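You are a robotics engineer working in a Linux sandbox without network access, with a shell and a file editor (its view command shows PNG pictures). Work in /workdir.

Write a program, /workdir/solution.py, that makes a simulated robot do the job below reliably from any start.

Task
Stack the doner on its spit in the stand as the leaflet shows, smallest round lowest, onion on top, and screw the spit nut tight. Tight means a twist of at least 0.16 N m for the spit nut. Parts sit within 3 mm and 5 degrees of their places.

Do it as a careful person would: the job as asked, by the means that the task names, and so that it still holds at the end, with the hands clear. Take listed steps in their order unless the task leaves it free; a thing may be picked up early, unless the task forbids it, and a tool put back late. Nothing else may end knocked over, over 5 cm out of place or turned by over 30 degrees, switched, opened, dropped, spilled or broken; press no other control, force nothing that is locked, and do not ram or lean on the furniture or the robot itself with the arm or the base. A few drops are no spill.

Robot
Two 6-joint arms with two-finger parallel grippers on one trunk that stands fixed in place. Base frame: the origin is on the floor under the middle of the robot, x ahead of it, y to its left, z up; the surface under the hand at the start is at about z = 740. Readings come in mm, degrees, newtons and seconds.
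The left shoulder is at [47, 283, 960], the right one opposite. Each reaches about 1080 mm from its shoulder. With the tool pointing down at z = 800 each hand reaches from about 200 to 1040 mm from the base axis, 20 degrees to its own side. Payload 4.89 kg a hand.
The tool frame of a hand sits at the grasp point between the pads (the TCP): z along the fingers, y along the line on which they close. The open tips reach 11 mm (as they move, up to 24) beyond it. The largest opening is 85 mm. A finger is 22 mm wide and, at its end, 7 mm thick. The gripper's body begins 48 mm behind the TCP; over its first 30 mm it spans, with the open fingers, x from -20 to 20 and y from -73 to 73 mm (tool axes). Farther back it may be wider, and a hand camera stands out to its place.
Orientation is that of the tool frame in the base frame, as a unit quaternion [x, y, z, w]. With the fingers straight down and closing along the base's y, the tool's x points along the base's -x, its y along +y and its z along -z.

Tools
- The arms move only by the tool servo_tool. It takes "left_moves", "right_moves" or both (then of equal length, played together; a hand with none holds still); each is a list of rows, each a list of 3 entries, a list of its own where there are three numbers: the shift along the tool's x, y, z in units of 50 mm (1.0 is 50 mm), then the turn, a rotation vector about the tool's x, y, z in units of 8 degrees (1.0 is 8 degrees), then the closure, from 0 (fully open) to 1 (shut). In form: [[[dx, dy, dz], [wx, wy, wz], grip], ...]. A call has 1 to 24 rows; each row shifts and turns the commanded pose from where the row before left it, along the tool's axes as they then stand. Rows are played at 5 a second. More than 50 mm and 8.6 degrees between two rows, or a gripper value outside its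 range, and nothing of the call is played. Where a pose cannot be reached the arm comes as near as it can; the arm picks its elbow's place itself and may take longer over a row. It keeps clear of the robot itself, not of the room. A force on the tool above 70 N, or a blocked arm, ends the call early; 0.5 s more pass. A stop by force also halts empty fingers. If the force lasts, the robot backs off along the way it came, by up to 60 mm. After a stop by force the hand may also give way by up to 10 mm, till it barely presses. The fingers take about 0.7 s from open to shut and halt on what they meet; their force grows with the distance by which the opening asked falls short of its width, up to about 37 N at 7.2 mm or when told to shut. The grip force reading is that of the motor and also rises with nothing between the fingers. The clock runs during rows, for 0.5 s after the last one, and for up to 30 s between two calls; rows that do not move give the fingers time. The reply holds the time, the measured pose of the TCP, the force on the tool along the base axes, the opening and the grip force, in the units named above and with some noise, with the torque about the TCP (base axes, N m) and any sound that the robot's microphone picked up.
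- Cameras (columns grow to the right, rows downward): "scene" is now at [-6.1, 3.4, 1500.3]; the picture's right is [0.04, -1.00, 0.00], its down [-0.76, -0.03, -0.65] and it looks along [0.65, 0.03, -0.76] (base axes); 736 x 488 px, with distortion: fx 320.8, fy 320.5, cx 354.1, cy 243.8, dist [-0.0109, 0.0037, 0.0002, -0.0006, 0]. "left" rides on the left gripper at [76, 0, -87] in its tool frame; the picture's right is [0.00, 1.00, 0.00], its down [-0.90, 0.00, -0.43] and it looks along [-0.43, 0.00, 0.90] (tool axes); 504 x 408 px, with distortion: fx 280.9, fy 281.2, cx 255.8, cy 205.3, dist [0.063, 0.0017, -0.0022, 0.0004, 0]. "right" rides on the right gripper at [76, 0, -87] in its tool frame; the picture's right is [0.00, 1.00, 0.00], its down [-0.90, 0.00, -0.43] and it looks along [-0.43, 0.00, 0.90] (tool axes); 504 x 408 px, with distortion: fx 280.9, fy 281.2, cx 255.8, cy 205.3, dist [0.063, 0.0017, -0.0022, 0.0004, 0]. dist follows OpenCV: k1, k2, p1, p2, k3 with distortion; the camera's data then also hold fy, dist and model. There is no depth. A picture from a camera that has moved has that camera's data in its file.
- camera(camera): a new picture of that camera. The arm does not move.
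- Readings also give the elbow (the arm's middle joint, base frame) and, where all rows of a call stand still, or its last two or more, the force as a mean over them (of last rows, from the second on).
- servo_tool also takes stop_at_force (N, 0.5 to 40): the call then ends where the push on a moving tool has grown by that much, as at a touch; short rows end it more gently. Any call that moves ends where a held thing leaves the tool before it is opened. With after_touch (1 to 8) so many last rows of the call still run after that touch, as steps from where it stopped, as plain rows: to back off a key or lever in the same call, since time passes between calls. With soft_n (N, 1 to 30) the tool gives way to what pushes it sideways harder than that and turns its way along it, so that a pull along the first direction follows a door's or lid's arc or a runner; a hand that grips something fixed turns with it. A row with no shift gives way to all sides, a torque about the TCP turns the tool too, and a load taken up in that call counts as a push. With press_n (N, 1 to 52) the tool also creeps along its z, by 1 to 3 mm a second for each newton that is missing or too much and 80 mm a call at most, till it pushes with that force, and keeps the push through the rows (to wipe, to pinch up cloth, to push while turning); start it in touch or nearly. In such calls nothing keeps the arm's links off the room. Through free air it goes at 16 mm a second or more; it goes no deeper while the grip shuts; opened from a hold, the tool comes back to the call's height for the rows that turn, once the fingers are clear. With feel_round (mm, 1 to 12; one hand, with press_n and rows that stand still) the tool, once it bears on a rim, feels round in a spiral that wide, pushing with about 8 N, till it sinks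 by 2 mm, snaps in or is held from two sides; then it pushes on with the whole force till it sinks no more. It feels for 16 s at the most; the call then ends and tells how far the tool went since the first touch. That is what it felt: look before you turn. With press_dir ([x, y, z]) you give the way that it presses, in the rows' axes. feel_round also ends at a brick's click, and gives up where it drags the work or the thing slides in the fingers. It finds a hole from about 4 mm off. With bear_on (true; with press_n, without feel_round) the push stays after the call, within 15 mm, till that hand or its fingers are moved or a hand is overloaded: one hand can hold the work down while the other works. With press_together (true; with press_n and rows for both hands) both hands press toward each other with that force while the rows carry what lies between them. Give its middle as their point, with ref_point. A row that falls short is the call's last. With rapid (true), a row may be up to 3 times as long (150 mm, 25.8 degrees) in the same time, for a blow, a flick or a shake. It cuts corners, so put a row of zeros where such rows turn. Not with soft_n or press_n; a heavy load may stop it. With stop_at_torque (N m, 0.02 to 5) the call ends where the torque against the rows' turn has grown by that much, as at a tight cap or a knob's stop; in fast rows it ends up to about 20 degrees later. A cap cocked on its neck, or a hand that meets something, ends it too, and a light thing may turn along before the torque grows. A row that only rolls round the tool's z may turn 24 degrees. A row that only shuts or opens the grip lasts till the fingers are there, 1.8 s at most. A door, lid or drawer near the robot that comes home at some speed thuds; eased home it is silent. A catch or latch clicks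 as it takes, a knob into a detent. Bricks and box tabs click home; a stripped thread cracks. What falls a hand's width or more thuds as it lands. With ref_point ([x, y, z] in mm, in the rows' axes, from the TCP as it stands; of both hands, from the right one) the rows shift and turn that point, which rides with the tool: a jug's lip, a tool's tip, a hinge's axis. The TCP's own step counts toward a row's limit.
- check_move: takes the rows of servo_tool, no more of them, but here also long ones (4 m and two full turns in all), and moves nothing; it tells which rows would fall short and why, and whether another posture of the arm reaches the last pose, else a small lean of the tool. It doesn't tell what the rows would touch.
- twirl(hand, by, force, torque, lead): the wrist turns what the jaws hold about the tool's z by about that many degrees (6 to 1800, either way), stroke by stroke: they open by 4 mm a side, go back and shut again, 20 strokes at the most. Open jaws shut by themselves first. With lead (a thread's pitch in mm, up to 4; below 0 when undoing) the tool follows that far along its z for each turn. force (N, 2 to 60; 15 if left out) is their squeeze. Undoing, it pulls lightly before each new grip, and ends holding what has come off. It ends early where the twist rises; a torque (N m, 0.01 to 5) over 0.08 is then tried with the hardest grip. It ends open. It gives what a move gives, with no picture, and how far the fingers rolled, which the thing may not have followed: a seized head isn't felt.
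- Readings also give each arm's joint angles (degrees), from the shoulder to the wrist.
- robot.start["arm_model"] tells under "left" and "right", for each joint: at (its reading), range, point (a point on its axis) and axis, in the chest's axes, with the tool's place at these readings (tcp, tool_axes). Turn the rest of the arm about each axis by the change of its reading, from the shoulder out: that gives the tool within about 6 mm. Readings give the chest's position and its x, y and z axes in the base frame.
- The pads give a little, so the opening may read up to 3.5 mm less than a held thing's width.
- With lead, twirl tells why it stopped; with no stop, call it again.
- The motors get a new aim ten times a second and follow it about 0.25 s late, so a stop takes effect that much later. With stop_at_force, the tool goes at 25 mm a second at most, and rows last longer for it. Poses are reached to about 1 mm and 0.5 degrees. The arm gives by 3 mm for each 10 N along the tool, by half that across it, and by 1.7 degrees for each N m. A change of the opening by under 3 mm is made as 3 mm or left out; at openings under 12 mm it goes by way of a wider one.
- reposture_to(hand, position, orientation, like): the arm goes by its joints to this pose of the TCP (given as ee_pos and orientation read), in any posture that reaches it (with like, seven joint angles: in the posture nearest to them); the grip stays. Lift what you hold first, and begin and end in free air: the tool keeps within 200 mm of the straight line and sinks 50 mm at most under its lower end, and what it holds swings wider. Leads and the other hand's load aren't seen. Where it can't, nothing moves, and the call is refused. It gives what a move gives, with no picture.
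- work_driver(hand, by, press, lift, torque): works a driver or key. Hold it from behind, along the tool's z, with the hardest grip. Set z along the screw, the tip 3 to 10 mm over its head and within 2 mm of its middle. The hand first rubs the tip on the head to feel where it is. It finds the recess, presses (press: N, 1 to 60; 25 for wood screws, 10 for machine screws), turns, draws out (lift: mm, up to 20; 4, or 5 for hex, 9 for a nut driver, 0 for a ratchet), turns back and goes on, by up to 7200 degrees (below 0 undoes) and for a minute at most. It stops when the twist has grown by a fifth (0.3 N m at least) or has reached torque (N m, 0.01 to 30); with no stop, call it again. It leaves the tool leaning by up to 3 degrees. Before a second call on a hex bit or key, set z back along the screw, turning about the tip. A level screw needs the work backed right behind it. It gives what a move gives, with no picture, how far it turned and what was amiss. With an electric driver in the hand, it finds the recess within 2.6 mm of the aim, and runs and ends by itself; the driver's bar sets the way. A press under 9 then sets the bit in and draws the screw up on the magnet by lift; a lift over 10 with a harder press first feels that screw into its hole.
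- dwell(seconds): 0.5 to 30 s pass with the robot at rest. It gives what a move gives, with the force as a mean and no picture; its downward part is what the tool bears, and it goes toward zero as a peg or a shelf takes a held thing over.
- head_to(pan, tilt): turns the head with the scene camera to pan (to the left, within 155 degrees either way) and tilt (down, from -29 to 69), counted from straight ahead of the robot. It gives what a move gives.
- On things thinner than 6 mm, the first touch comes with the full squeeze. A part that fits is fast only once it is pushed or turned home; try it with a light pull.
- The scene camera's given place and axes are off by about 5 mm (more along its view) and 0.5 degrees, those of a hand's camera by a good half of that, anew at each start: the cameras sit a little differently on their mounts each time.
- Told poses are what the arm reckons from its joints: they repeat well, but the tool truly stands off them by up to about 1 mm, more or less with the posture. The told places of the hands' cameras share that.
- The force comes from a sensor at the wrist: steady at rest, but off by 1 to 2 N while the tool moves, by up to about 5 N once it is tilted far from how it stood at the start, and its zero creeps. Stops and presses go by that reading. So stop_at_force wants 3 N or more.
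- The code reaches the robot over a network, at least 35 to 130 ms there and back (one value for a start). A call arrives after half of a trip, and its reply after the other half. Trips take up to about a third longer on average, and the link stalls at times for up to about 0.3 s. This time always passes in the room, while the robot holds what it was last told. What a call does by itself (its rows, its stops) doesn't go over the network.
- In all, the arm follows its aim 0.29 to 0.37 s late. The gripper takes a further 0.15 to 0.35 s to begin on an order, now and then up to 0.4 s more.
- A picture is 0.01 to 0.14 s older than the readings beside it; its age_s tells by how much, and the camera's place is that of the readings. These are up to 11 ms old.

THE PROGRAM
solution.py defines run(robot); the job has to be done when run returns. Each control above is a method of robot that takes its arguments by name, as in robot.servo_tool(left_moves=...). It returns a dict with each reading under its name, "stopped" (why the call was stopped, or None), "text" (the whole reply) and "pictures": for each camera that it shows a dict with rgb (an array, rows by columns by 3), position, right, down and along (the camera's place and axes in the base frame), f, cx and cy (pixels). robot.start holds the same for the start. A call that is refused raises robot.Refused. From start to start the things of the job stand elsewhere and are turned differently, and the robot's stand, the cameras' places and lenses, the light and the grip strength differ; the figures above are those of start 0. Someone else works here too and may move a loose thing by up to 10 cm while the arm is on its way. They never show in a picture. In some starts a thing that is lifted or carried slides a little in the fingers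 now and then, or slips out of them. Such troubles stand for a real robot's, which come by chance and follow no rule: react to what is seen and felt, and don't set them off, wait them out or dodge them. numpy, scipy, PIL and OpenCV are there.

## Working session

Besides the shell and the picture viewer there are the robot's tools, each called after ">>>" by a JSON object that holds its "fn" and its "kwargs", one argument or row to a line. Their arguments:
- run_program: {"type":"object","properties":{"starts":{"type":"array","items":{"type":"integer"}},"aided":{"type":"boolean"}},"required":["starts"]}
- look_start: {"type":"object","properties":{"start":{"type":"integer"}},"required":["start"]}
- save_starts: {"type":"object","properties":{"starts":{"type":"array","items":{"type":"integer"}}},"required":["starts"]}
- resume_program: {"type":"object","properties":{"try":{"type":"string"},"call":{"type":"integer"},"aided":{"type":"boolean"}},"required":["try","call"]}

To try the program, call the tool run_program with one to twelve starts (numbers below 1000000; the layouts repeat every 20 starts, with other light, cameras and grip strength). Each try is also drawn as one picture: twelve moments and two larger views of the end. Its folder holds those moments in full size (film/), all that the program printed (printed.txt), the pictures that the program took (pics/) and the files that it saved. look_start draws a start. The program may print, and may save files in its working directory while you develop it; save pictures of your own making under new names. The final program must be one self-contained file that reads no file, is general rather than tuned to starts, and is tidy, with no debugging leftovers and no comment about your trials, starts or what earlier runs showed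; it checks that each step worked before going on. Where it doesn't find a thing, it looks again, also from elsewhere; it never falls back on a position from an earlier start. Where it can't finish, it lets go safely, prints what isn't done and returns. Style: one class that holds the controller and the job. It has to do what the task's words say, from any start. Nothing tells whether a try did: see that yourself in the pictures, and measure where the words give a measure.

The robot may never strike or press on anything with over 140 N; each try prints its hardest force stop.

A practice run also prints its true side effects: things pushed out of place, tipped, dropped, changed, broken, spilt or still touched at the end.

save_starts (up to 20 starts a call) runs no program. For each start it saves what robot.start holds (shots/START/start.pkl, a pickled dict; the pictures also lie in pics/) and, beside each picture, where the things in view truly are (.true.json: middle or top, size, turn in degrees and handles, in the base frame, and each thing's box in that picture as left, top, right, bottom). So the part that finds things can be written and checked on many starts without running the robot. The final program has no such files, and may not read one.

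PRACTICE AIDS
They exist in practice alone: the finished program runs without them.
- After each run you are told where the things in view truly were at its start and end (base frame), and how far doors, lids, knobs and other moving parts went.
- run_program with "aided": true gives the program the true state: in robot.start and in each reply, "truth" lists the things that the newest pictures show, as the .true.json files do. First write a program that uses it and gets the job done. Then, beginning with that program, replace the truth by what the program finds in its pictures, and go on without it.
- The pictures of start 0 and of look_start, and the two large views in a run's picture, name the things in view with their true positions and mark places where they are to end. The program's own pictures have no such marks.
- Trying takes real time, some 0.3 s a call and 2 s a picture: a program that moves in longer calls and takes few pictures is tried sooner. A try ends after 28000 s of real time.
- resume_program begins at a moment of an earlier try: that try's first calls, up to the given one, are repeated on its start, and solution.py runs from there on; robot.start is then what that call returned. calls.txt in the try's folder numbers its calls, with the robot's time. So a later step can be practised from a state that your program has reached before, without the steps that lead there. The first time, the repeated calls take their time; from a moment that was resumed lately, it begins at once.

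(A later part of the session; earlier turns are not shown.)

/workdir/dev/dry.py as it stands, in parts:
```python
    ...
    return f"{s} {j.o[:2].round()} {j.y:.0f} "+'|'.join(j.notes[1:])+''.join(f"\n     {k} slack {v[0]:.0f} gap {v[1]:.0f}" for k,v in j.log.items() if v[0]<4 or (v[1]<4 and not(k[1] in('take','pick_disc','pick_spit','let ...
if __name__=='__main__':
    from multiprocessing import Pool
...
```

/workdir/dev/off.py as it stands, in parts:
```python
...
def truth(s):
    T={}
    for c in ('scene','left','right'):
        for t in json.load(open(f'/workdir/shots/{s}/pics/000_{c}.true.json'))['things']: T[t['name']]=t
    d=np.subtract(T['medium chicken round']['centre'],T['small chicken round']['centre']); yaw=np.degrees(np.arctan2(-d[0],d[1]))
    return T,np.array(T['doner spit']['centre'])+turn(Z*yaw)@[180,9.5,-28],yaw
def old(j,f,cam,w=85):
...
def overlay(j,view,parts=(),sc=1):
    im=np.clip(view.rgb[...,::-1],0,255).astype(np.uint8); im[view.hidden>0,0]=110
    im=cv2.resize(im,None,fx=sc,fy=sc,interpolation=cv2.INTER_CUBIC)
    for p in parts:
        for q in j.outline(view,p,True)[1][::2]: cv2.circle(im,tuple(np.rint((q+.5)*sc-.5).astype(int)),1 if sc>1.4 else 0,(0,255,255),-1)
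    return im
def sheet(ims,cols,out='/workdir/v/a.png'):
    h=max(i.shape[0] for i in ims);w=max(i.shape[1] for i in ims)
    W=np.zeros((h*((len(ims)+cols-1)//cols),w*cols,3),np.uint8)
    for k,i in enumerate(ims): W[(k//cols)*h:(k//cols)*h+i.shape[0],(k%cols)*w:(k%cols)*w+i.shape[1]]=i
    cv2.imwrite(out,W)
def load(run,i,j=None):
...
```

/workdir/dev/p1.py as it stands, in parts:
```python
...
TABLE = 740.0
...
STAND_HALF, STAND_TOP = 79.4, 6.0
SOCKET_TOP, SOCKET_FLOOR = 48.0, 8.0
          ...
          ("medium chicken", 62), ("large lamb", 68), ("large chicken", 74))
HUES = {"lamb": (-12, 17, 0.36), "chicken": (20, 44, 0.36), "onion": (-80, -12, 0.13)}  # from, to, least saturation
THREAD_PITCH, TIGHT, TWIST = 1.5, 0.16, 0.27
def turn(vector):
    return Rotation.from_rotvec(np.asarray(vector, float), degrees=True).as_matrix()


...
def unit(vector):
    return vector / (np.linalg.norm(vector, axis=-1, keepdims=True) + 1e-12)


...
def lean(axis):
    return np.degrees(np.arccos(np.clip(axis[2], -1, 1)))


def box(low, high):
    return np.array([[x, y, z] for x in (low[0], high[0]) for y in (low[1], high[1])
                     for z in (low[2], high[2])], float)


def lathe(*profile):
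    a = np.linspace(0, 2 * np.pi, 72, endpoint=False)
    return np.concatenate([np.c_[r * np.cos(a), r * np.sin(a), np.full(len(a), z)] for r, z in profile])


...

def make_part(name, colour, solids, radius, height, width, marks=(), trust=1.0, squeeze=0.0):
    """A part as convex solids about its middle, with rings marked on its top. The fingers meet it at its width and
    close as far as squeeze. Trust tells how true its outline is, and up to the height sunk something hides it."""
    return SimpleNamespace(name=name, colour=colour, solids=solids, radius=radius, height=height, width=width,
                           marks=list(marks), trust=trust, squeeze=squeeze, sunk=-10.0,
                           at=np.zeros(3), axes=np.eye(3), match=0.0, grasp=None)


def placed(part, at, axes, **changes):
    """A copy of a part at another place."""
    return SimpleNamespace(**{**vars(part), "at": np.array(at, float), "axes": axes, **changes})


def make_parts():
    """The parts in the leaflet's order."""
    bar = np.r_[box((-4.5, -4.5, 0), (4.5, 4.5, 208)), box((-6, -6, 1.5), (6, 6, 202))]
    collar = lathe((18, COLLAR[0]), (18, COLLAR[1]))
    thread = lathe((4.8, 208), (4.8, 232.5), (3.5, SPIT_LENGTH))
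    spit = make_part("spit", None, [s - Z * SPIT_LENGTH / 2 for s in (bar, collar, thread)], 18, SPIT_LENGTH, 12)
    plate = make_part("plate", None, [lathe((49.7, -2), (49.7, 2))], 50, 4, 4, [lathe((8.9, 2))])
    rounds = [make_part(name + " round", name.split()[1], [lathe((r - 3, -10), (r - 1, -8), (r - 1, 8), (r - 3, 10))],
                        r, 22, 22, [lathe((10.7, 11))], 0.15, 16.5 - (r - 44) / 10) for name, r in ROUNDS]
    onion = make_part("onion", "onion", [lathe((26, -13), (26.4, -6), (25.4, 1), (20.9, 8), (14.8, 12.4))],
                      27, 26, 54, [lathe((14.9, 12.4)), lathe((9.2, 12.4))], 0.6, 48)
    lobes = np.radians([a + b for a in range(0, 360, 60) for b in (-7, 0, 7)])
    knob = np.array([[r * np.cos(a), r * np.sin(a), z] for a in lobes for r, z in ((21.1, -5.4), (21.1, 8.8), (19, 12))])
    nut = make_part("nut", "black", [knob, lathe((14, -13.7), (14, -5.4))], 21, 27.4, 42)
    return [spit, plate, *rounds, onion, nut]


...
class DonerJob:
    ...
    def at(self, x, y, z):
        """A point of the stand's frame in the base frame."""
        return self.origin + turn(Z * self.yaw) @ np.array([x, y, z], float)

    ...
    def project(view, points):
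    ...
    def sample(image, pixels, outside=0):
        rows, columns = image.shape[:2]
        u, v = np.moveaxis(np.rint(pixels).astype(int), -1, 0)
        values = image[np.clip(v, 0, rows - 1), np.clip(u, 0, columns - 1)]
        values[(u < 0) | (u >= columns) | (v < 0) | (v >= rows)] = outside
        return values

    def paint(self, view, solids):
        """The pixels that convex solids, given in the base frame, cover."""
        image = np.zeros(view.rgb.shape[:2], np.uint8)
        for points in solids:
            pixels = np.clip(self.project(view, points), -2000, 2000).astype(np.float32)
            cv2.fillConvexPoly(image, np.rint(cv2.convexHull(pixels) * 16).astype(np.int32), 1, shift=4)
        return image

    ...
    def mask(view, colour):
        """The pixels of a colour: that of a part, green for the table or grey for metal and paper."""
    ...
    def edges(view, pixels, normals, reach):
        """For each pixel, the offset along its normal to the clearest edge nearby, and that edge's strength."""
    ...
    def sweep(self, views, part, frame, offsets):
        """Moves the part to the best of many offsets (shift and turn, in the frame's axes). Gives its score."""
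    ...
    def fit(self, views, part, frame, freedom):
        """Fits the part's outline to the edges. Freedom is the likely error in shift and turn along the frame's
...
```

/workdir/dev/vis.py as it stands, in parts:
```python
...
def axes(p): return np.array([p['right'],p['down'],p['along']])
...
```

```bash
cd /workdir/dev && grep -ah "DROPPED\|ERR\|Trace" ../runs/020_start*/printed.txt | cut -c16-75 | sed 's/DROPPED //; s/\.0//g' | paste - - - | cut -c1-200; cat > cases.py <<'EOF'
from off import *
def cases(runs):
    out=[]
    for run in runs:
        cur=None
        for f in sorted(glob.glob(f'/workdir/runs/{run}/v*.pkl')):
            d=pickle.load(open(f,'rb')); t=d.get('tag'); i=int(f[-7:-4])
            if t and t[1]=='scene': cur=dict(run=run,name=t[0],scene=i,near=[],last=t[2]); out.append(cur)
            elif t and t[1]=='near': cur['near'].append(i); cur['seed']=t[2]
    return out
def true_of(v,name):
    t=[t for n,t in v.truth.items() if name in n and not (name=='spit' and n!='doner spit')]
    return t[0] if t else None
RUNS=[os.path.basename(r) for r in sorted(glob.glob('/workdir/runs/020_*'))]
if __name__=='__main__':
    ims=[]
    for c in cases(RUNS):
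        if c['name'] in('onion','nut','plate') and c['near']:
            j,v=load(c['run'],c['near'][1]); t=true_of(v,c['name'])
            if not t: continue
            u=j.project(v,np.array(t['centre'],float)).astype(int); h=45 if c['name']!='plate' else 90
            im=np.clip(v.rgb[...,::-1],0,255).astype(np.uint8)[max(0,u[1]-h):u[1]+h,max(0,u[0]-h):u[0]+h]
            im=cv2.resize(im,(150,150),interpolation=cv2.INTER_CUBIC); cv2.putText(im,f"{c['run'][9:]} t{t['tilt']}",(2,12),0,.45,(0,255,255)); ims.append(im)
    sheet(ims,6)
EOF
python3 cases.py
```

```text
spit ([226, 50, 14], 94)	onion ([551, -299, 753], 180)	nut ([560, -189, 754], 180)
plate ([630, 160, 748], 173)	small lamb round ([617, 352, 805], 128)	small chicken round ([655, -258, 796], 90)
medium lamb round ([653, -134, 801], 90)	medium chicken round ([605, 497, 771], 20)	ERR the left hand did not get hold of the large lamb round
large chicken round ([648, -198, 820], 90)	spit ([667, -75, 753], 94)	onion ([501, -389, 753], 0)
ERR the right hand did not get hold of the nut	plate ([706, 64, 759], 160)	small lamb round ([771, 278, 806], 53)
small chicken round ([712, -372, 796], 90)	medium lamb round ([630, -260, 793], 120)	medium chicken round ([676, 515, 751], 0)
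large lamb round ([764, 196, 814], 90)	large chicken round ([685, -198, 782], 12)	spit ([-18, -660, 13], 94)
ERR the right hand did not get hold of the onion	nut ([580, -335, 754], 180)	plate ([654, 56, 760], 22)
small lamb round ([642, 231, 789], 90)	small chicken round ([135, -382, 50], 90)	medium lamb round ([695, -274, 801], 90)
medium chicken round ([646, 381, 754], 3)	large lamb round ([780, 270, 751], 0)	large chicken round ([674, -371, 820], 90)
spit ([160, -544, 13], 94)	onion ([640, -151, 753], 0)	nut ([493, -424, 754], 0)
plate ([587, 278, 745], 4)	small lamb round ([690, 272, 790], 90)	small chicken round ([629, -357, 795], 90)
medium lamb round ([634, -190, 784], 7)	medium chicken round ([665, 385, 775], 156)	large lamb round ([222, 175, 38], 155)
large chicken round ([637, -309, 820], 137)	spit ([509, -67, 770], 90)	onion ([682, -203, 753], 0)
nut ([389, -403, 754], 180)	ERR the right hand did not get to its goal: out of reach	plate ([683, 106, 796], 90)
small lamb round ([516, 134, 784], 90)	small chicken round ([626, -398, 796], 90)	medium lamb round ([635, -274, 802], 90)
medium chicken round ([683, 208, 827], 115)	ERR the left hand did not get hold of the large lamb round	large chicken round ([423, -330, 751], 180)
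spit ([559, 48, 753], 94)	onion ([1142, -116, 25], 109)	ERR the right hand did not get hold of the nut
plate ([-1582, 473, 50], 90)	ERR the small lamb round slipped out of the fingers	small chicken round ([1186, -248, 790], 90)
medium lamb round ([740, -87, 776], 152)	medium chicken round ([710, 440, 808], 90)	large lamb round ([247, 841, 68], 90)
large chicken round ([787, -34, 783], 19)		
```

View /workdir/v/a.png

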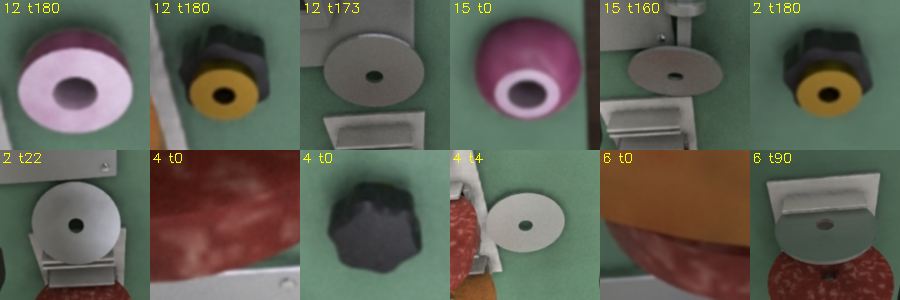

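```bash
cd /workdir/dev && python3 - <<'EOF'
s=open('p1.py').read()
s=s.replace('''HUES = {"lamb": (-12, 17, 0.36), "chicken": (20, 44, 0.36), "onion": (-80, -12, 0.13)}  # from, to, least saturation''',
'''HUES = {"lamb": (-12, 17, 0.36), "chicken": (20, 44, 0.36),     # from, to, least saturation
        "onion": (-80, -12, 0.13), "brass": (25, 60, 0.45)}''')
s=s.replace('''def make_part(name, colour, solids, radius, height, width, marks=(), trust=1.0, squeeze=0.0):''','''def make_part(name, colour, solids, radius, height, width, marks=(), trust=1.0, squeeze=0.0, foot=None):''')
s=s.replace("squeeze=squeeze, sunk=-10.0,","squeeze=squeeze, foot=foot, sunk=-10.0,")
s=s.replace("lathe((9.2, 12.4))], 0.6, 48)","lathe((9.2, 12.4))], 0.6, 48, (\"grey\", lathe((22, -13))))")
s=s.replace("21, 27.4, 42)","21, 27.4, 42, foot=(\"brass\", lathe((10, -13.7))))")
open('p1.py','w').write(s)
EOF
cat > loc.py <<'EOF'
from cases import *
def frames_along(axes):
    first = unit(np.cross(axes, (0.36, 0.48, 0.8)))
    return np.stack([first, np.cross(axes, first), axes], -1)
class L(DonerJob):
    def evidence(self, view, part):
        """For each pixel: 1 where it has the part's colour and no known thing explains it, -1 on the bare table."""
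        own = self.mask(view, part.colour or "grey")
        if part.foot:
            own = own | self.mask(view, part.foot[0])
        others = [other for other in self.parts if other is not part and other.match]
        known = [solid @ other.axes.T + other.at for other in others for solid in other.solids
                 if other.colour == part.colour or part.foot]
        if part.foot or not part.colour:
            known += [box(np.negative(half), half) @ axes.T + at for at, axes, half in self.fixtures + [(self.origin, turn(Z * self.yaw), half) for half in ((STAND_HALF, STAND_HALF, STAND_TOP), (18, 18, SOCKET_TOP))]]
        known = cv2.dilate(self.paint(view, known), np.ones((5, 5), np.uint8))
        doubtful = known & (1 - self.mask(view, part.colour)) if part.foot else known
        gain = np.where(own, 1.0 - doubtful, np.where(self.mask(view, "green"), -1.0, -0.2))
        return np.where(view.hidden, 0, gain).astype(np.float32)

    def swarm(self, views, part, at, spread):
        """The pose near a place that best fills the pictures' evidence, found by a shrinking swarm of guesses."""
        rng = self.rng
        pairs = np.concatenate([rng.choice(solid, (120 // len(part.solids), 2)) for solid in part.solids])
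        points = pairs[:, 0] + rng.uniform(0, 1, (len(pairs), 1)) ** 3 * (pairs[:, 1] - pairs[:, 0])
        gains = [self.evidence(view, part) for view in views]
        ats = np.r_[at[:2], TABLE + 45] + rng.normal(0, (spread, spread, 25), (3000, 3))
        ups = unit(rng.normal(size=(3000, 3)))
        size = max(part.radius, part.height / 2)
        for blur in np.geomspace(size / 5, 0.8, 14):
            frames = frames_along(ups)
            world = points @ frames.transpose(0, 2, 1) + ats[:, None]
            sunk = np.maximum(TABLE - world[..., 2].min(1), 0)
            ats[:, 2] += sunk
            world[..., 2] += sunk[:, None]
            scores = np.zeros(len(ats))
            for view, gain in zip(views, gains):
                scores += self.sample(cv2.GaussianBlur(gain, (0, 0), blur / 2), self.project(view, world)).mean(1)
                if part.foot:
                    ring = self.project(view, part.foot[1][::9] @ frames.transpose(0, 2, 1) + ats[:, None])
                    facing = np.clip(3 * (unit(ats - view.at) * ups).sum(1), 0, 1)
                    scores += 0.2 * facing * (2 * self.sample(self.mask(view, part.foot[0]), ring).mean(1) - 1)
            best = np.argsort(-scores)[:60]
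            found = placed(part, ats[best[0]], frames[best[0]], match=scores[best[0]] / len(views))
            best = np.tile(best, 12)
            ats = ats[best] + rng.normal(0, blur, (len(best), 3))
            ups = unit(ups[best] + rng.normal(0, 1.5 * blur / size, (len(best), 3)))
        return found

    def polish(self, views, guess):
        for size in (3, 2, 1.2):
            offsets = self.rng.normal(0, size, (400, 6)) * (1, 1, 1, 1.5, 1.5, 8 if guess.name == "nut" else 0)
            offsets[0] = 0
            score = self.sweep(views, guess, guess.axes, offsets)
        share = self.fit(views, guess, guess.axes, (2, 2, 2, 3, 3, 5 if guess.name == "nut" else 0))
        return score, share

def one(c):
    if len(c['near'])<2: return None
    j,v=load(c['run'],c['near'][0]); j.__class__=L; j.rng=np.random.default_rng(0)
    views=[load(c['run'],i,j)[1] for i in c['near']]
    part=[p for p in j.parts if p.name==c['name']][0]
    t=[t for t in (true_of(v,c['name']) for v in views) if t]
    if not t: return None
    t=t[0]
    for v in views:      # earlier drops are known things in a real try
        pass
    t0=time.time(); g=j.swarm(views,part,c['seed']+np.r_[j.rng.normal(0,15,2),0],30); e0=g.at-t['centre']; l0=lean(g.axes[:,2])
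    score,share=j.polish(views,g); e=g.at-t['centre']; l=lean(g.axes[:,2])
    fold=(lambda a:a) if part.foot else (lambda a:min(a,180-a))
    bad=np.linalg.norm(e)>3.5 or abs(fold(l)-fold(t['tilt']))>4
    txt=f"{c['run'][9:]:>2} {c['name'][:12]:12} n{len(views)} t{t['tilt']:3} m{g.match:.2f} e{np.linalg.norm(e0):4.1f}/{fold(l0)-fold(t['tilt']):3.0f} -> s{score:.2f} f{share:.2f} e{np.linalg.norm(e):4.1f}/{fold(l)-fold(t['tilt']):3.0f} {'BAD' if bad else ''}"
    ims=[]
    if bad:
        for v in views:
            u=j.project(v,np.array(t['centre'],float)).astype(int); h=110
            ims.append(cv2.resize(overlay(j,v,[g])[max(0,u[1]-h):u[1]+h,max(0,u[0]-h):u[0]+h],(160,160)))
        ims+= [ims[0]*0]*(3-len(ims))
    return txt,ims
if __name__=='__main__':
    from multiprocessing import Pool
    R=[r for r in Pool(2).map(one,cases(RUNS)) if r]
    T=[r[0] for r in R]
    for a,b in zip(T[::2],T[1::2]+['']): print(f'{a:75}| {b}')
    ims=sum((r[1] for r in R),[])
    if ims: sheet(ims[:36],6)
EOF
OMP_NUM_THREADS=1 python3 loc.py
```

```text
12 onion        n3 t180 m1.19 e 2.7/ -5 -> s0.85 f0.92 e 1.8/ -1           | 12 nut          n3 t180 m1.06 e65.3/-34 -> s0.51 f0.40 e61.8/-31 BAD
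12 plate        n3 t173 m0.50 e 7.2/  3 -> s0.94 f0.97 e 1.7/ -1           | 12 small lamb r n3 t128 m0.49 e23.0/ 16 -> s0.61 f0.74 e30.4/  7 BAD
12 small chicke n3 t 90 m0.53 e 2.6/ -2 -> s0.74 f0.76 e 1.3/ -4           | 12 medium lamb  n3 t 90 m0.62 e 3.0/ -2 -> s0.81 f0.82 e 0.5/ -2 
12 medium chick n3 t 20 m0.99 e 0.6/  1 -> s0.98 f1.00 e 0.2/ -1           | 12 large chicke n3 t 90 m0.91 e 2.7/ -1 -> s0.91 f0.91 e 1.1/ -0 
15 spit         n3 t 94 m0.57 e162.3/-14 -> s0.49 f0.25 e172.0/ -7 BAD     | 15 onion        n3 t  0 m0.99 e 3.3/  9 -> s0.97 f0.92 e 0.6/  0 
15 plate        n3 t160 m0.60 e19.2/ 10 -> s0.45 f0.37 e 8.3/  1 BAD       | 15 small lamb r n3 t 53 m0.59 e10.4/ 36 -> s0.65 f0.65 e 4.3/ 25 BAD
15 small chicke n3 t 90 m0.53 e 2.9/ -3 -> s0.76 f0.75 e 0.6/ -0           | 15 medium lamb  n3 t120 m0.82 e 2.0/ -1 -> s0.94 f0.93 e 1.2/ -0 
15 medium chick n3 t  0 m0.99 e 0.9/  0 -> s0.99 f0.99 e 1.0/  1           | 15 large lamb r n3 t 90 m0.80 e56.2/-46 -> s0.59 f0.66 e63.3/-48 BAD
15 large chicke n3 t 12 m1.00 e 5.2/  4 -> s0.95 f0.98 e 1.4/  0           |  2 nut          n3 t180 m1.05 e82.6/-26 -> s0.53 f0.34 e79.8/-21 BAD
 2 plate        n3 t 22 m0.55 e 9.7/ 13 -> s0.97 f0.91 e 1.8/  2           |  2 small lamb r n3 t 90 m0.30 e 0.5/ -1 -> s0.69 f0.69 e 1.0/ -1 
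 2 medium lamb  n3 t 90 m0.61 e 3.3/ -1 -> s0.81 f0.78 e 1.2/ -0           |  2 medium chick n3 t  3 m0.99 e 1.1/  1 -> s0.96 f0.98 e 0.9/ -0 
 2 large lamb r n3 t  0 m0.90 e 0.9/  1 -> s0.96 f0.98 e 0.5/  0           |  2 large chicke n3 t 90 m0.94 e 0.8/ -0 -> s0.93 f0.93 e 0.7/ -1 
 4 onion        n3 t  0 m0.59 e 2.9/  8 -> s0.82 f0.78 e 1.6/  0           |  4 nut          n3 t  0 m0.81 e 2.2/  4 -> s0.89 f0.96 e 0.3/  1 
 4 plate        n3 t  4 m0.78 e 1.0/ -1 -> s0.99 f0.96 e 1.4/ -2           |  4 small lamb r n3 t 90 m0.33 e 1.8/ -1 -> s0.73 f0.76 e 2.0/ -1 
 4 small chicke n3 t 90 m0.54 e 1.8/ -3 -> s0.76 f0.84 e 0.9/ -4           |  4 medium lamb  n3 t  7 m0.81 e 3.7/  0 -> s0.91 f0.93 e 0.6/  2 
 4 medium chick n3 t156 m0.99 e 1.7/  0 -> s0.98 f1.00 e 1.0/ -1           |  4 large chicke n3 t137 m1.00 e 3.8/  7 -> s0.96 f0.98 e 0.7/ -0 
 6 spit         n3 t 90 m0.68 e180.1/-44 -> s0.31 f0.19 e182.1/-41 BAD     |  6 onion        n3 t  0 m0.58 e 3.2/  7 -> s0.78 f0.73 e 1.0/  0 
 6 plate        n3 t 90 m-0.07 e40.3/-60 -> s0.51 f0.43 e38.8/-47 BAD      |  6 small lamb r n3 t 90 m0.84 e 2.5/ -4 -> s0.96 f0.96 e 0.8/ -0 
 6 small chicke n3 t 90 m0.53 e 2.1/ -1 -> s0.71 f0.69 e 0.7/ -3           |  6 medium lamb  n3 t 90 m0.62 e 1.8/ -1 -> s0.81 f0.80 e 0.9/ -0 
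 6 medium chick n3 t115 m0.76 e 1.9/  0 -> s0.91 f0.92 e 1.1/ -1           |  6 large chicke n3 t180 m0.99 e 0.7/  1 -> s0.92 f0.98 e 0.1/  1 
 7 spit         n3 t 94 m0.56 e116.0/-15 -> s0.42 f0.23 e118.8/ -3 BAD     |  7 medium lamb  n3 t152 m0.74 e 4.2/ -2 -> s0.89 f0.91 e 0.9/ -0 
 7 medium chick n3 t 90 m0.90 e 1.0/ -1 -> s0.92 f0.88 e 0.3/ -1           |  7 large chicke n3 t 19 m1.00 e 4.7/  4 -> s0.97 f0.93 e 1.6/  0 
```

View /workdir/v/a.png

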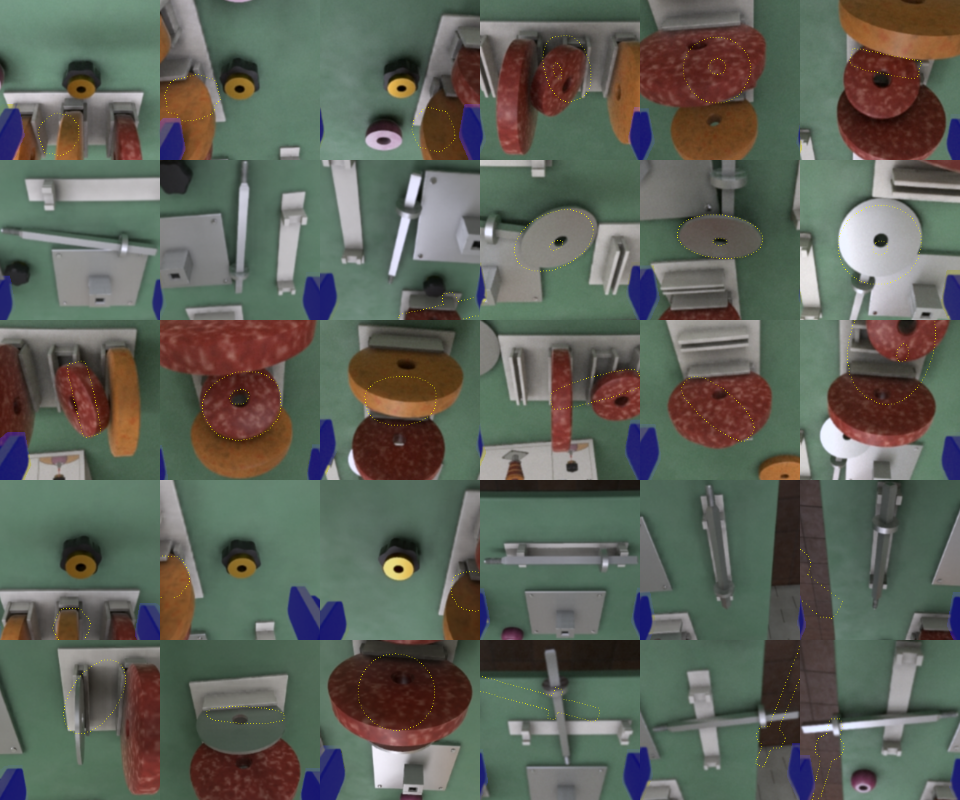

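```bash
cd /workdir/dev && python3 - <<'EOF'
s=open('loc.py').read()
a=s.index('class L('); b=s.index('def one(c)')
s=s[:a]+'''def square(size):
    return np.ones((int(size) | 1,) * 2, np.uint8)
class L(DonerJob):
    def furniture(self):
        frame = turn(Z * self.yaw)
        return self.fixtures + [(self.origin, frame, half) for half in ((STAND_HALF, STAND_HALF, STAND_TOP), (18, 18, SOCKET_TOP))]

    def evidence(self, view, part, at):
        """For each pixel: 1 where it has the part's colour and no known thing explains it, -1 on the bare table.
        Also gives the pixels that have the colour of the part's foot."""
        scale = view.focal[0] / np.linalg.norm(at - view.at)
        own, foot = self.mask(view, part.colour or "grey"), None
        known = [solid @ other.axes.T + other.at for other in self.parts for solid in other.solids
                 if other is not part and other.match and other.colour == part.colour]
        if not part.colour:
            known += [box(np.negative(half), half) @ axes.T + middle for middle, axes, half in self.furniture()]
        known = cv2.dilate(self.paint(view, known), square(5))
        known |= cv2.morphologyEx(own, cv2.MORPH_OPEN, square(scale * (2 * part.radius + 6)))
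        if part.foot:
            foot = self.mask(view, part.foot[0]) & cv2.morphologyEx(own, cv2.MORPH_CLOSE, square(scale * 30))
            foot |= self.mask(view, part.foot[0]) & cv2.dilate(own, square(scale * 36)) if part is self.nut else 0
            own = own | foot
        gain = np.where(own, 1.0 - known, np.where(self.mask(view, "green"), -1.0, -0.2))
        return np.where(view.hidden, 0, gain).astype(np.float32), foot

    def swarm(self, views, part, at, spread):
        """The pose near a place that best fills the pictures' evidence, found by a shrinking swarm of guesses."""
        rng, size = self.rng, max(part.radius, part.height / 2)
        solids = part.solids[:1] * 3 + part.solids[1:]
        a, b = np.concatenate([rng.choice(solid, (120 // len(solids), 2)) for solid in solids]).transpose(1, 0, 2)
        points = a + rng.uniform(0, 1, (len(a), 1)) ** (1 if part is self.spit else 3) * (b - a)
        evidence = [self.evidence(view, part, at) for view in views]
        ats = np.r_[at[:2], TABLE + 0.7 * part.radius] + rng.normal(0, (spread, spread, 0.4 * part.radius), (3000, 3))
        ups = unit(rng.normal(0, (1, 1, 0.1 if part is self.spit else 1), (3000, 3)))
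        for blur in np.geomspace(min(size / 5, 14), 0.8, 14):
            frames = frames_along(ups)
            world = points @ frames.transpose(0, 2, 1)
            ats[:, 2] = np.maximum(ats[:, 2], TABLE - world[..., 2].min(1))
            scores = np.zeros(len(ats))
            for view, (gain, foot) in zip(views, evidence):
                soft = cv2.GaussianBlur(cv2.dilate(gain, square(1.5 * blur)), (0, 0), blur / 3)
                scores += self.sample(soft, self.project(view, world + ats[:, None])).mean(1)
                if part.foot:
                    ring = self.project(view, part.foot[1][::9] @ frames.transpose(0, 2, 1) + ats[:, None])
                    facing = np.clip(3 * (unit(ats - view.at) * ups).sum(1), 0, 1)
                    scores += 0.2 * facing * (2 * self.sample(foot, ring).mean(1) - 1)
            best = np.argsort(-scores)[:60]
            found = placed(part, ats[best[0]], frames[best[0]], match=scores[best[0]] / len(views))
            best = np.tile(best, 12)
            ats = ats[best] + rng.normal(0, blur, (len(best), 3))
            ups = unit(ups[best] + rng.normal(0, 1.5 * blur / size, (len(best), 3)))
        return found

    def polish(self, views, guess):
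        """Settles a rough pose on the edges. Gives how well it then fits, from 0 to 1."""
        spin = 10 if guess.name == "nut" else 0
        tilt = 80 / max(guess.radius, guess.height / 2)
        for size in (4, 3, 2, 1.2):
            offsets = self.rng.normal(0, size, (500, 6)) * (1, 1, 1, tilt, tilt, spin)
            score = self.sweep(views, guess, guess.axes, np.r_[np.zeros((1, 6)), offsets])
        share = self.fit(views, guess, guess.axes, (2, 2, 2, 3, 3, spin / 2))
        return score, share

'''+s[b:]
a=s.index("    for v in views:      # earlier"); b=s.index("    fold=(")
s=s[:a]+'''    if c['name'] in('spit','onion','nut'):
        d=[pickle.load(open(f,'rb')) for f in sorted(glob.glob(f"/workdir/runs/{c['run']}/v*.pkl"))]
        d=[x for x in d if len(x['fixtures'])>5][0]; j.fixtures=d['fixtures']
        for p,(a,x,g,m) in list(zip(j.parts,d['parts']))[1:8]: p.at,p.axes,p.match=a,x,m
    t0=time.time(); seed=c['seed']+np.r_[j.rng.normal(0,15,2),0]; G=[]
    for k in range(3):
        g=j.swarm(views,part,seed,30); e0=g.at-t['centre']; l0=lean(g.axes[:,2])
        G.append((*j.polish(views,g),g,e0,l0))
    if part is j.spit:
        G+=[(*j.polish(views,h),h,x[3],x[4]) for x in G for h in [placed(x[2],x[2].at,x[2].axes@turn(X*180))]]
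    score,share,g,e0,l0=max(G,key=lambda x:x[0]+x[1]+.5*x[2].match); e=g.at-t['centre']; l=lean(g.axes[:,2])
'''+s[b:]
s=s.replace("""{'BAD' if bad else ''}\"""","""{time.time()-t0:.0f}s {'BAD' if bad else ''}\"""").replace("T=[r[0] for r in R]","T=[r[0] for r in R if 'BAD' in r[0] or any(k in r[0] for k in ('spit','nut','onion','plate'))]; print(len(R))")
open('loc.py','w').write(s)
EOF
OMP_NUM_THREADS=1 python3 loc.py
```

```text
44
12 onion        n3 t180 m0.86 e 0.4/ -1 -> s0.85 f0.92 e 1.8/ -1 2s        | 12 nut          n3 t180 m1.09 e 1.1/ -4 -> s0.78 f0.81 e 0.7/ -4 2s BAD
12 plate        n3 t173 m0.50 e 5.9/  3 -> s0.95 f0.96 e 1.7/ -1 1s        | 12 small lamb r n3 t128 m0.49 e27.2/ 27 -> s0.62 f0.76 e22.5/ 29 2s BAD
15 spit         n3 t 94 m0.58 e 1.9/ -0 -> s0.86 f0.78 e 1.4/  0 3s        | 15 onion        n3 t  0 m0.95 e 0.6/  1 -> s0.98 f0.91 e 0.6/  0 2s 
15 plate        n3 t160 m0.63 e 1.6/  2 -> s0.91 f0.85 e 0.9/ -1 2s        | 15 small lamb r n3 t 53 m0.57 e 6.5/ 36 -> s0.68 f0.68 e 2.7/ 29 2s BAD
 2 nut          n3 t180 m0.92 e 3.3/ -1 -> s0.78 f0.86 e 1.7/ -3 2s        |  2 plate        n3 t 22 m0.56 e 9.3/ 14 -> s0.97 f0.92 e 1.8/  2 1s 
 4 onion        n3 t  0 m0.58 e 1.1/  2 -> s0.82 f0.79 e 1.5/  1 2s        |  4 nut          n3 t  0 m0.80 e 0.9/  1 -> s0.88 f0.97 e 0.3/  1 2s 
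 4 plate        n3 t  4 m0.80 e 1.0/ -0 -> s0.99 f0.99 e 1.2/ -2 2s        |  4 small lamb r n3 t 90 m0.31 e 1.6/ -1 -> s0.73 f0.79 e 3.3/ -5 2s BAD
 6 spit         n3 t 90 m0.31 e 2.1/ -1 -> s0.81 f0.75 e 1.1/ -0 2s        |  6 onion        n3 t  0 m0.58 e 1.2/  1 -> s0.78 f0.74 e 1.2/  0 2s 
 6 plate        n3 t 90 m0.03 e 7.9/ -6 -> s0.69 f0.71 e 2.8/ -3 2s        |  7 spit         n3 t 94 m0.53 e 3.8/  0 -> s0.84 f0.61 e 0.6/ -1 3s 
```

```bash
cd /workdir/runs/013_start31 && grep -a "fit measure_grasp nut" printed.txt | cut -c15-200 | head -4; f=$(ls f*_measure_grasp.jpg | tail -1); python3 -c "
import cv2,sys
im=cv2.imread('$f'); import numpy as np
a=im[250:550,360:660]; b=im[330:750,1008+290:1008+710]
cv2.imwrite('/workdir/v/a.png',np.hstack([cv2.resize(a,(400,400)),cv2.resize(b,(400,400))]))"; grep -ah "fit measure_grasp nut" ../013_*/printed.txt ../012_*/printed.txt | sed 's/.*\] \([01]\.[0-9]*\) \[.*axis/\1/' | awk '!s[$1]++' | cut -c1-90 | head -24 | paste - - 
```

```text
  fit measure_grasp nut [69, 70] 0.82 [ 637.79   64.33 1018.21] by [ 0.29  0.14 -0.12] axis [-0.01 -0.02  1.  ] err [ 2.79 -3.67  0.21] tilt 0
  fit measure_grasp nut [71, 72] 0.82 [ 635.31   65.41 1017.72] by [ 0.2  -0.1   0.17] axis [-0.01 -0.    1.  ] err [ 2.31 -3.59  0.72] tilt 2
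  fit measure_grasp nut [73, 74] 0.82 [ 634.15   65.83 1017.66] by [-0.24  0.35  0.03] axis [ 0.01 -0.01  1.  ] err [ 2.15 -3.17  0.66] tilt 2
  fit measure_grasp nut [75, 76] 0.84 [ 635.37   65.01 1017.41] by [ 0.18 -0.12 -0.1 ] axis [-0.01  0.01  1.  ] err [ 2.37 -2.99  0.41] tilt 2
0.60 [-0.26  0.29  0.92] err [-0.23 -0.5  -2.4 ] tilt 53	0.77 [-0.23  0.12  0.96] err [0.04 0.13 0.98] tilt 30
0.84 [-0.04  0.05  1.  ] err [-0.47  1.68  1.4 ] tilt 15	0.85 [-0.01  0.    1.  ] err [0.01 0.32 1.86] tilt 11
0.82 [0.07 0.05 1.  ] err [0.52 0.58 1.22] tilt 12	0.93 [ 0.01 -0.01  1.  ] err [ 1.03 -0.81  0.85] tilt 0
0.76 [-0.02  0.01  1.  ] err [ 1.31 -0.88  0.87] tilt 0	0.96 [ 0.01 -0.02  1.  ] err [ 0.28 -0.45 -0.04] tilt 0
0.95 [-0.02 -0.03  1.  ] err [ 0.47 -0.52 -1.02] tilt 0	0.94 [0.01 0.02 1.  ] err [ 2.37 -3.39  0.75] tilt 2
0.92 [ 0. -0.  1.] err [ 2.45 -3.14  0.94] tilt 1	0.90 [-0. -0.  1.] err [ 2.33 -3.99  0.66] tilt 1
0.97 [0.01 0.01 1.  ] err [-0.08  0.28 -1.45] tilt 4	0.87 [-0.03 -0.07  1.  ] err [-0.22 -0.27  0.91] tilt 5
```

View /workdir/v/a.png

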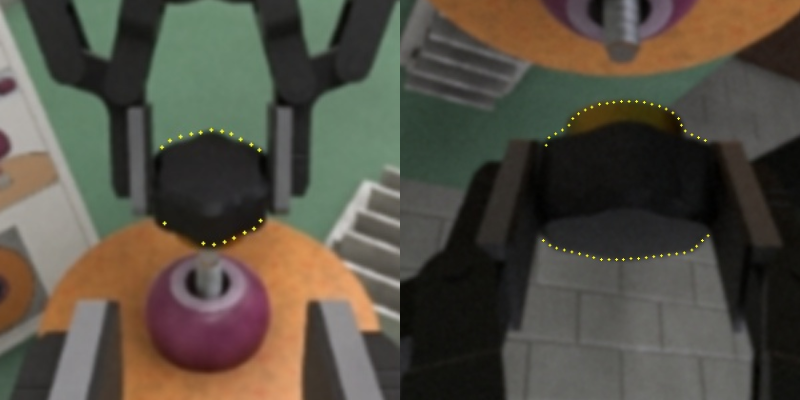

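```bash
cd /workdir/runs && grep -a "mount" 013_start31/printed.txt | cut -c15-140; grep -a "fit measure_grasp\|fit sits_on" 013_start31/printed.txt | sed 's/.* fit \([a-z_]*\) \([a-z ]*\) \[.*err/\1 \2/' | cut -c1-70 | head -20 | paste - -; python3 - <<'EOF'
import sys; sys.path.insert(0,'/workdir/dev')
from off import *
for run in ('013_start31','013_start28','013_start24'):
  f=sorted(glob.glob(f'/workdir/runs/{run}/f*_measure_grasp.jpg'))[-1]; i=int(os.path.basename(f)[1:4])
  j,a=load(run,i-1); _,b=load(run,i,j); t=np.array(a.truth['spit nut']['centre'],float)
  print(run,j.origin,truth(int(run[9:])%20)[1])
  for v in (a,b): print('  ',v.camera,unit(t-v.at),np.linalg.norm(t-v.at).round(), v.now[v.camera+'_contact_force'])
EOF
```

```text
 mount left 7 [635.81  65.64   1.67] [-1.5  -1.92  1.54 -0.16 -0.02  0.26]
 mount right 7 [634.73  65.38   1.66] [-3.39 -2.34 -2.21 -0.34  0.15 -0.33]
measure_grasp spit [ 0.87 -1.48 -1.7 ] tilt 0	sits_on_stack spit [ 1.24 -1.44 -1.8 ] tilt 0
measure_grasp plate [0.23 0.44 0.86] tilt 1	sits_on_stack plate [0.71 0.11 0.6 ] tilt 0
measure_grasp small lamb round [ 0.96 -0.58 -0.16] tilt 0	sits_on_stack small lamb round [ 0.26 -0.71 -0.83] tilt 0
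measure_grasp small chicken round [ 1.66 -0.32 -0.9 ] tilt 1	sits_on_stack small chicken round [ 1.66 -0.3  -0.74] tilt 0
measure_grasp medium lamb round [ 0.88 -0.97 -1.46] tilt 1	sits_on_stack medium lamb round [ 1.88 -0.25 -0.92] tilt 0
measure_grasp medium chicken round [ 0.6  -2.01  0.37] tilt 1	sits_on_stack medium chicken round [ 0.74 -0.21 -0.04] tilt 0
measure_grasp large lamb round [ 1.31 -1.39  0.33] tilt 0	sits_on_stack large lamb round [ 0.76 -1.08 -0.84] tilt 0
measure_grasp large chicken round [ 1.73 -0.58 -0.74] tilt 0	sits_on_stack large chicken round [ 0.84 -0.78 -0.35] tilt 0
measure_grasp onion [ 0.36 -0.3  -0.62] tilt 0	sits_on_stack onion [ 1.46 -1.37  0.42] tilt 0
measure_grasp nut [ 2.79 -3.67  0.21] tilt 0	measure_grasp nut [ 2.31 -3.59  0.72] tilt 2
013_start31 [635.27  65.51 740.  ] [634.59  67.47 740.  ]
   left [ 0.38 -0.64 -0.67] 265.0 [-4.6, -1.9, -1.0]
   right [-0.51  0.77 -0.39] 131.0 [0.1, 1.1, -1.4]
013_start28 [637.43 -13.36 740.  ] [637.88 -11.43 740.  ]
   left [ 0.38 -0.65 -0.66] 269.0 [3.3, 1.9, 0.4]
   right [-0.28  0.51 -0.81] 127.0 [-0.7, 0.5, 0.4]
013_start24 [690.34 -37.48 740.  ] [689.97 -37.01 740.  ]
   left [ 0.31 -0.69 -0.66] 263.0 [-1.4, 0.7, 0.2]
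   right [-0.26  0.58 -0.77] 127.0 [-0.5, 0.4, 0.3]
```

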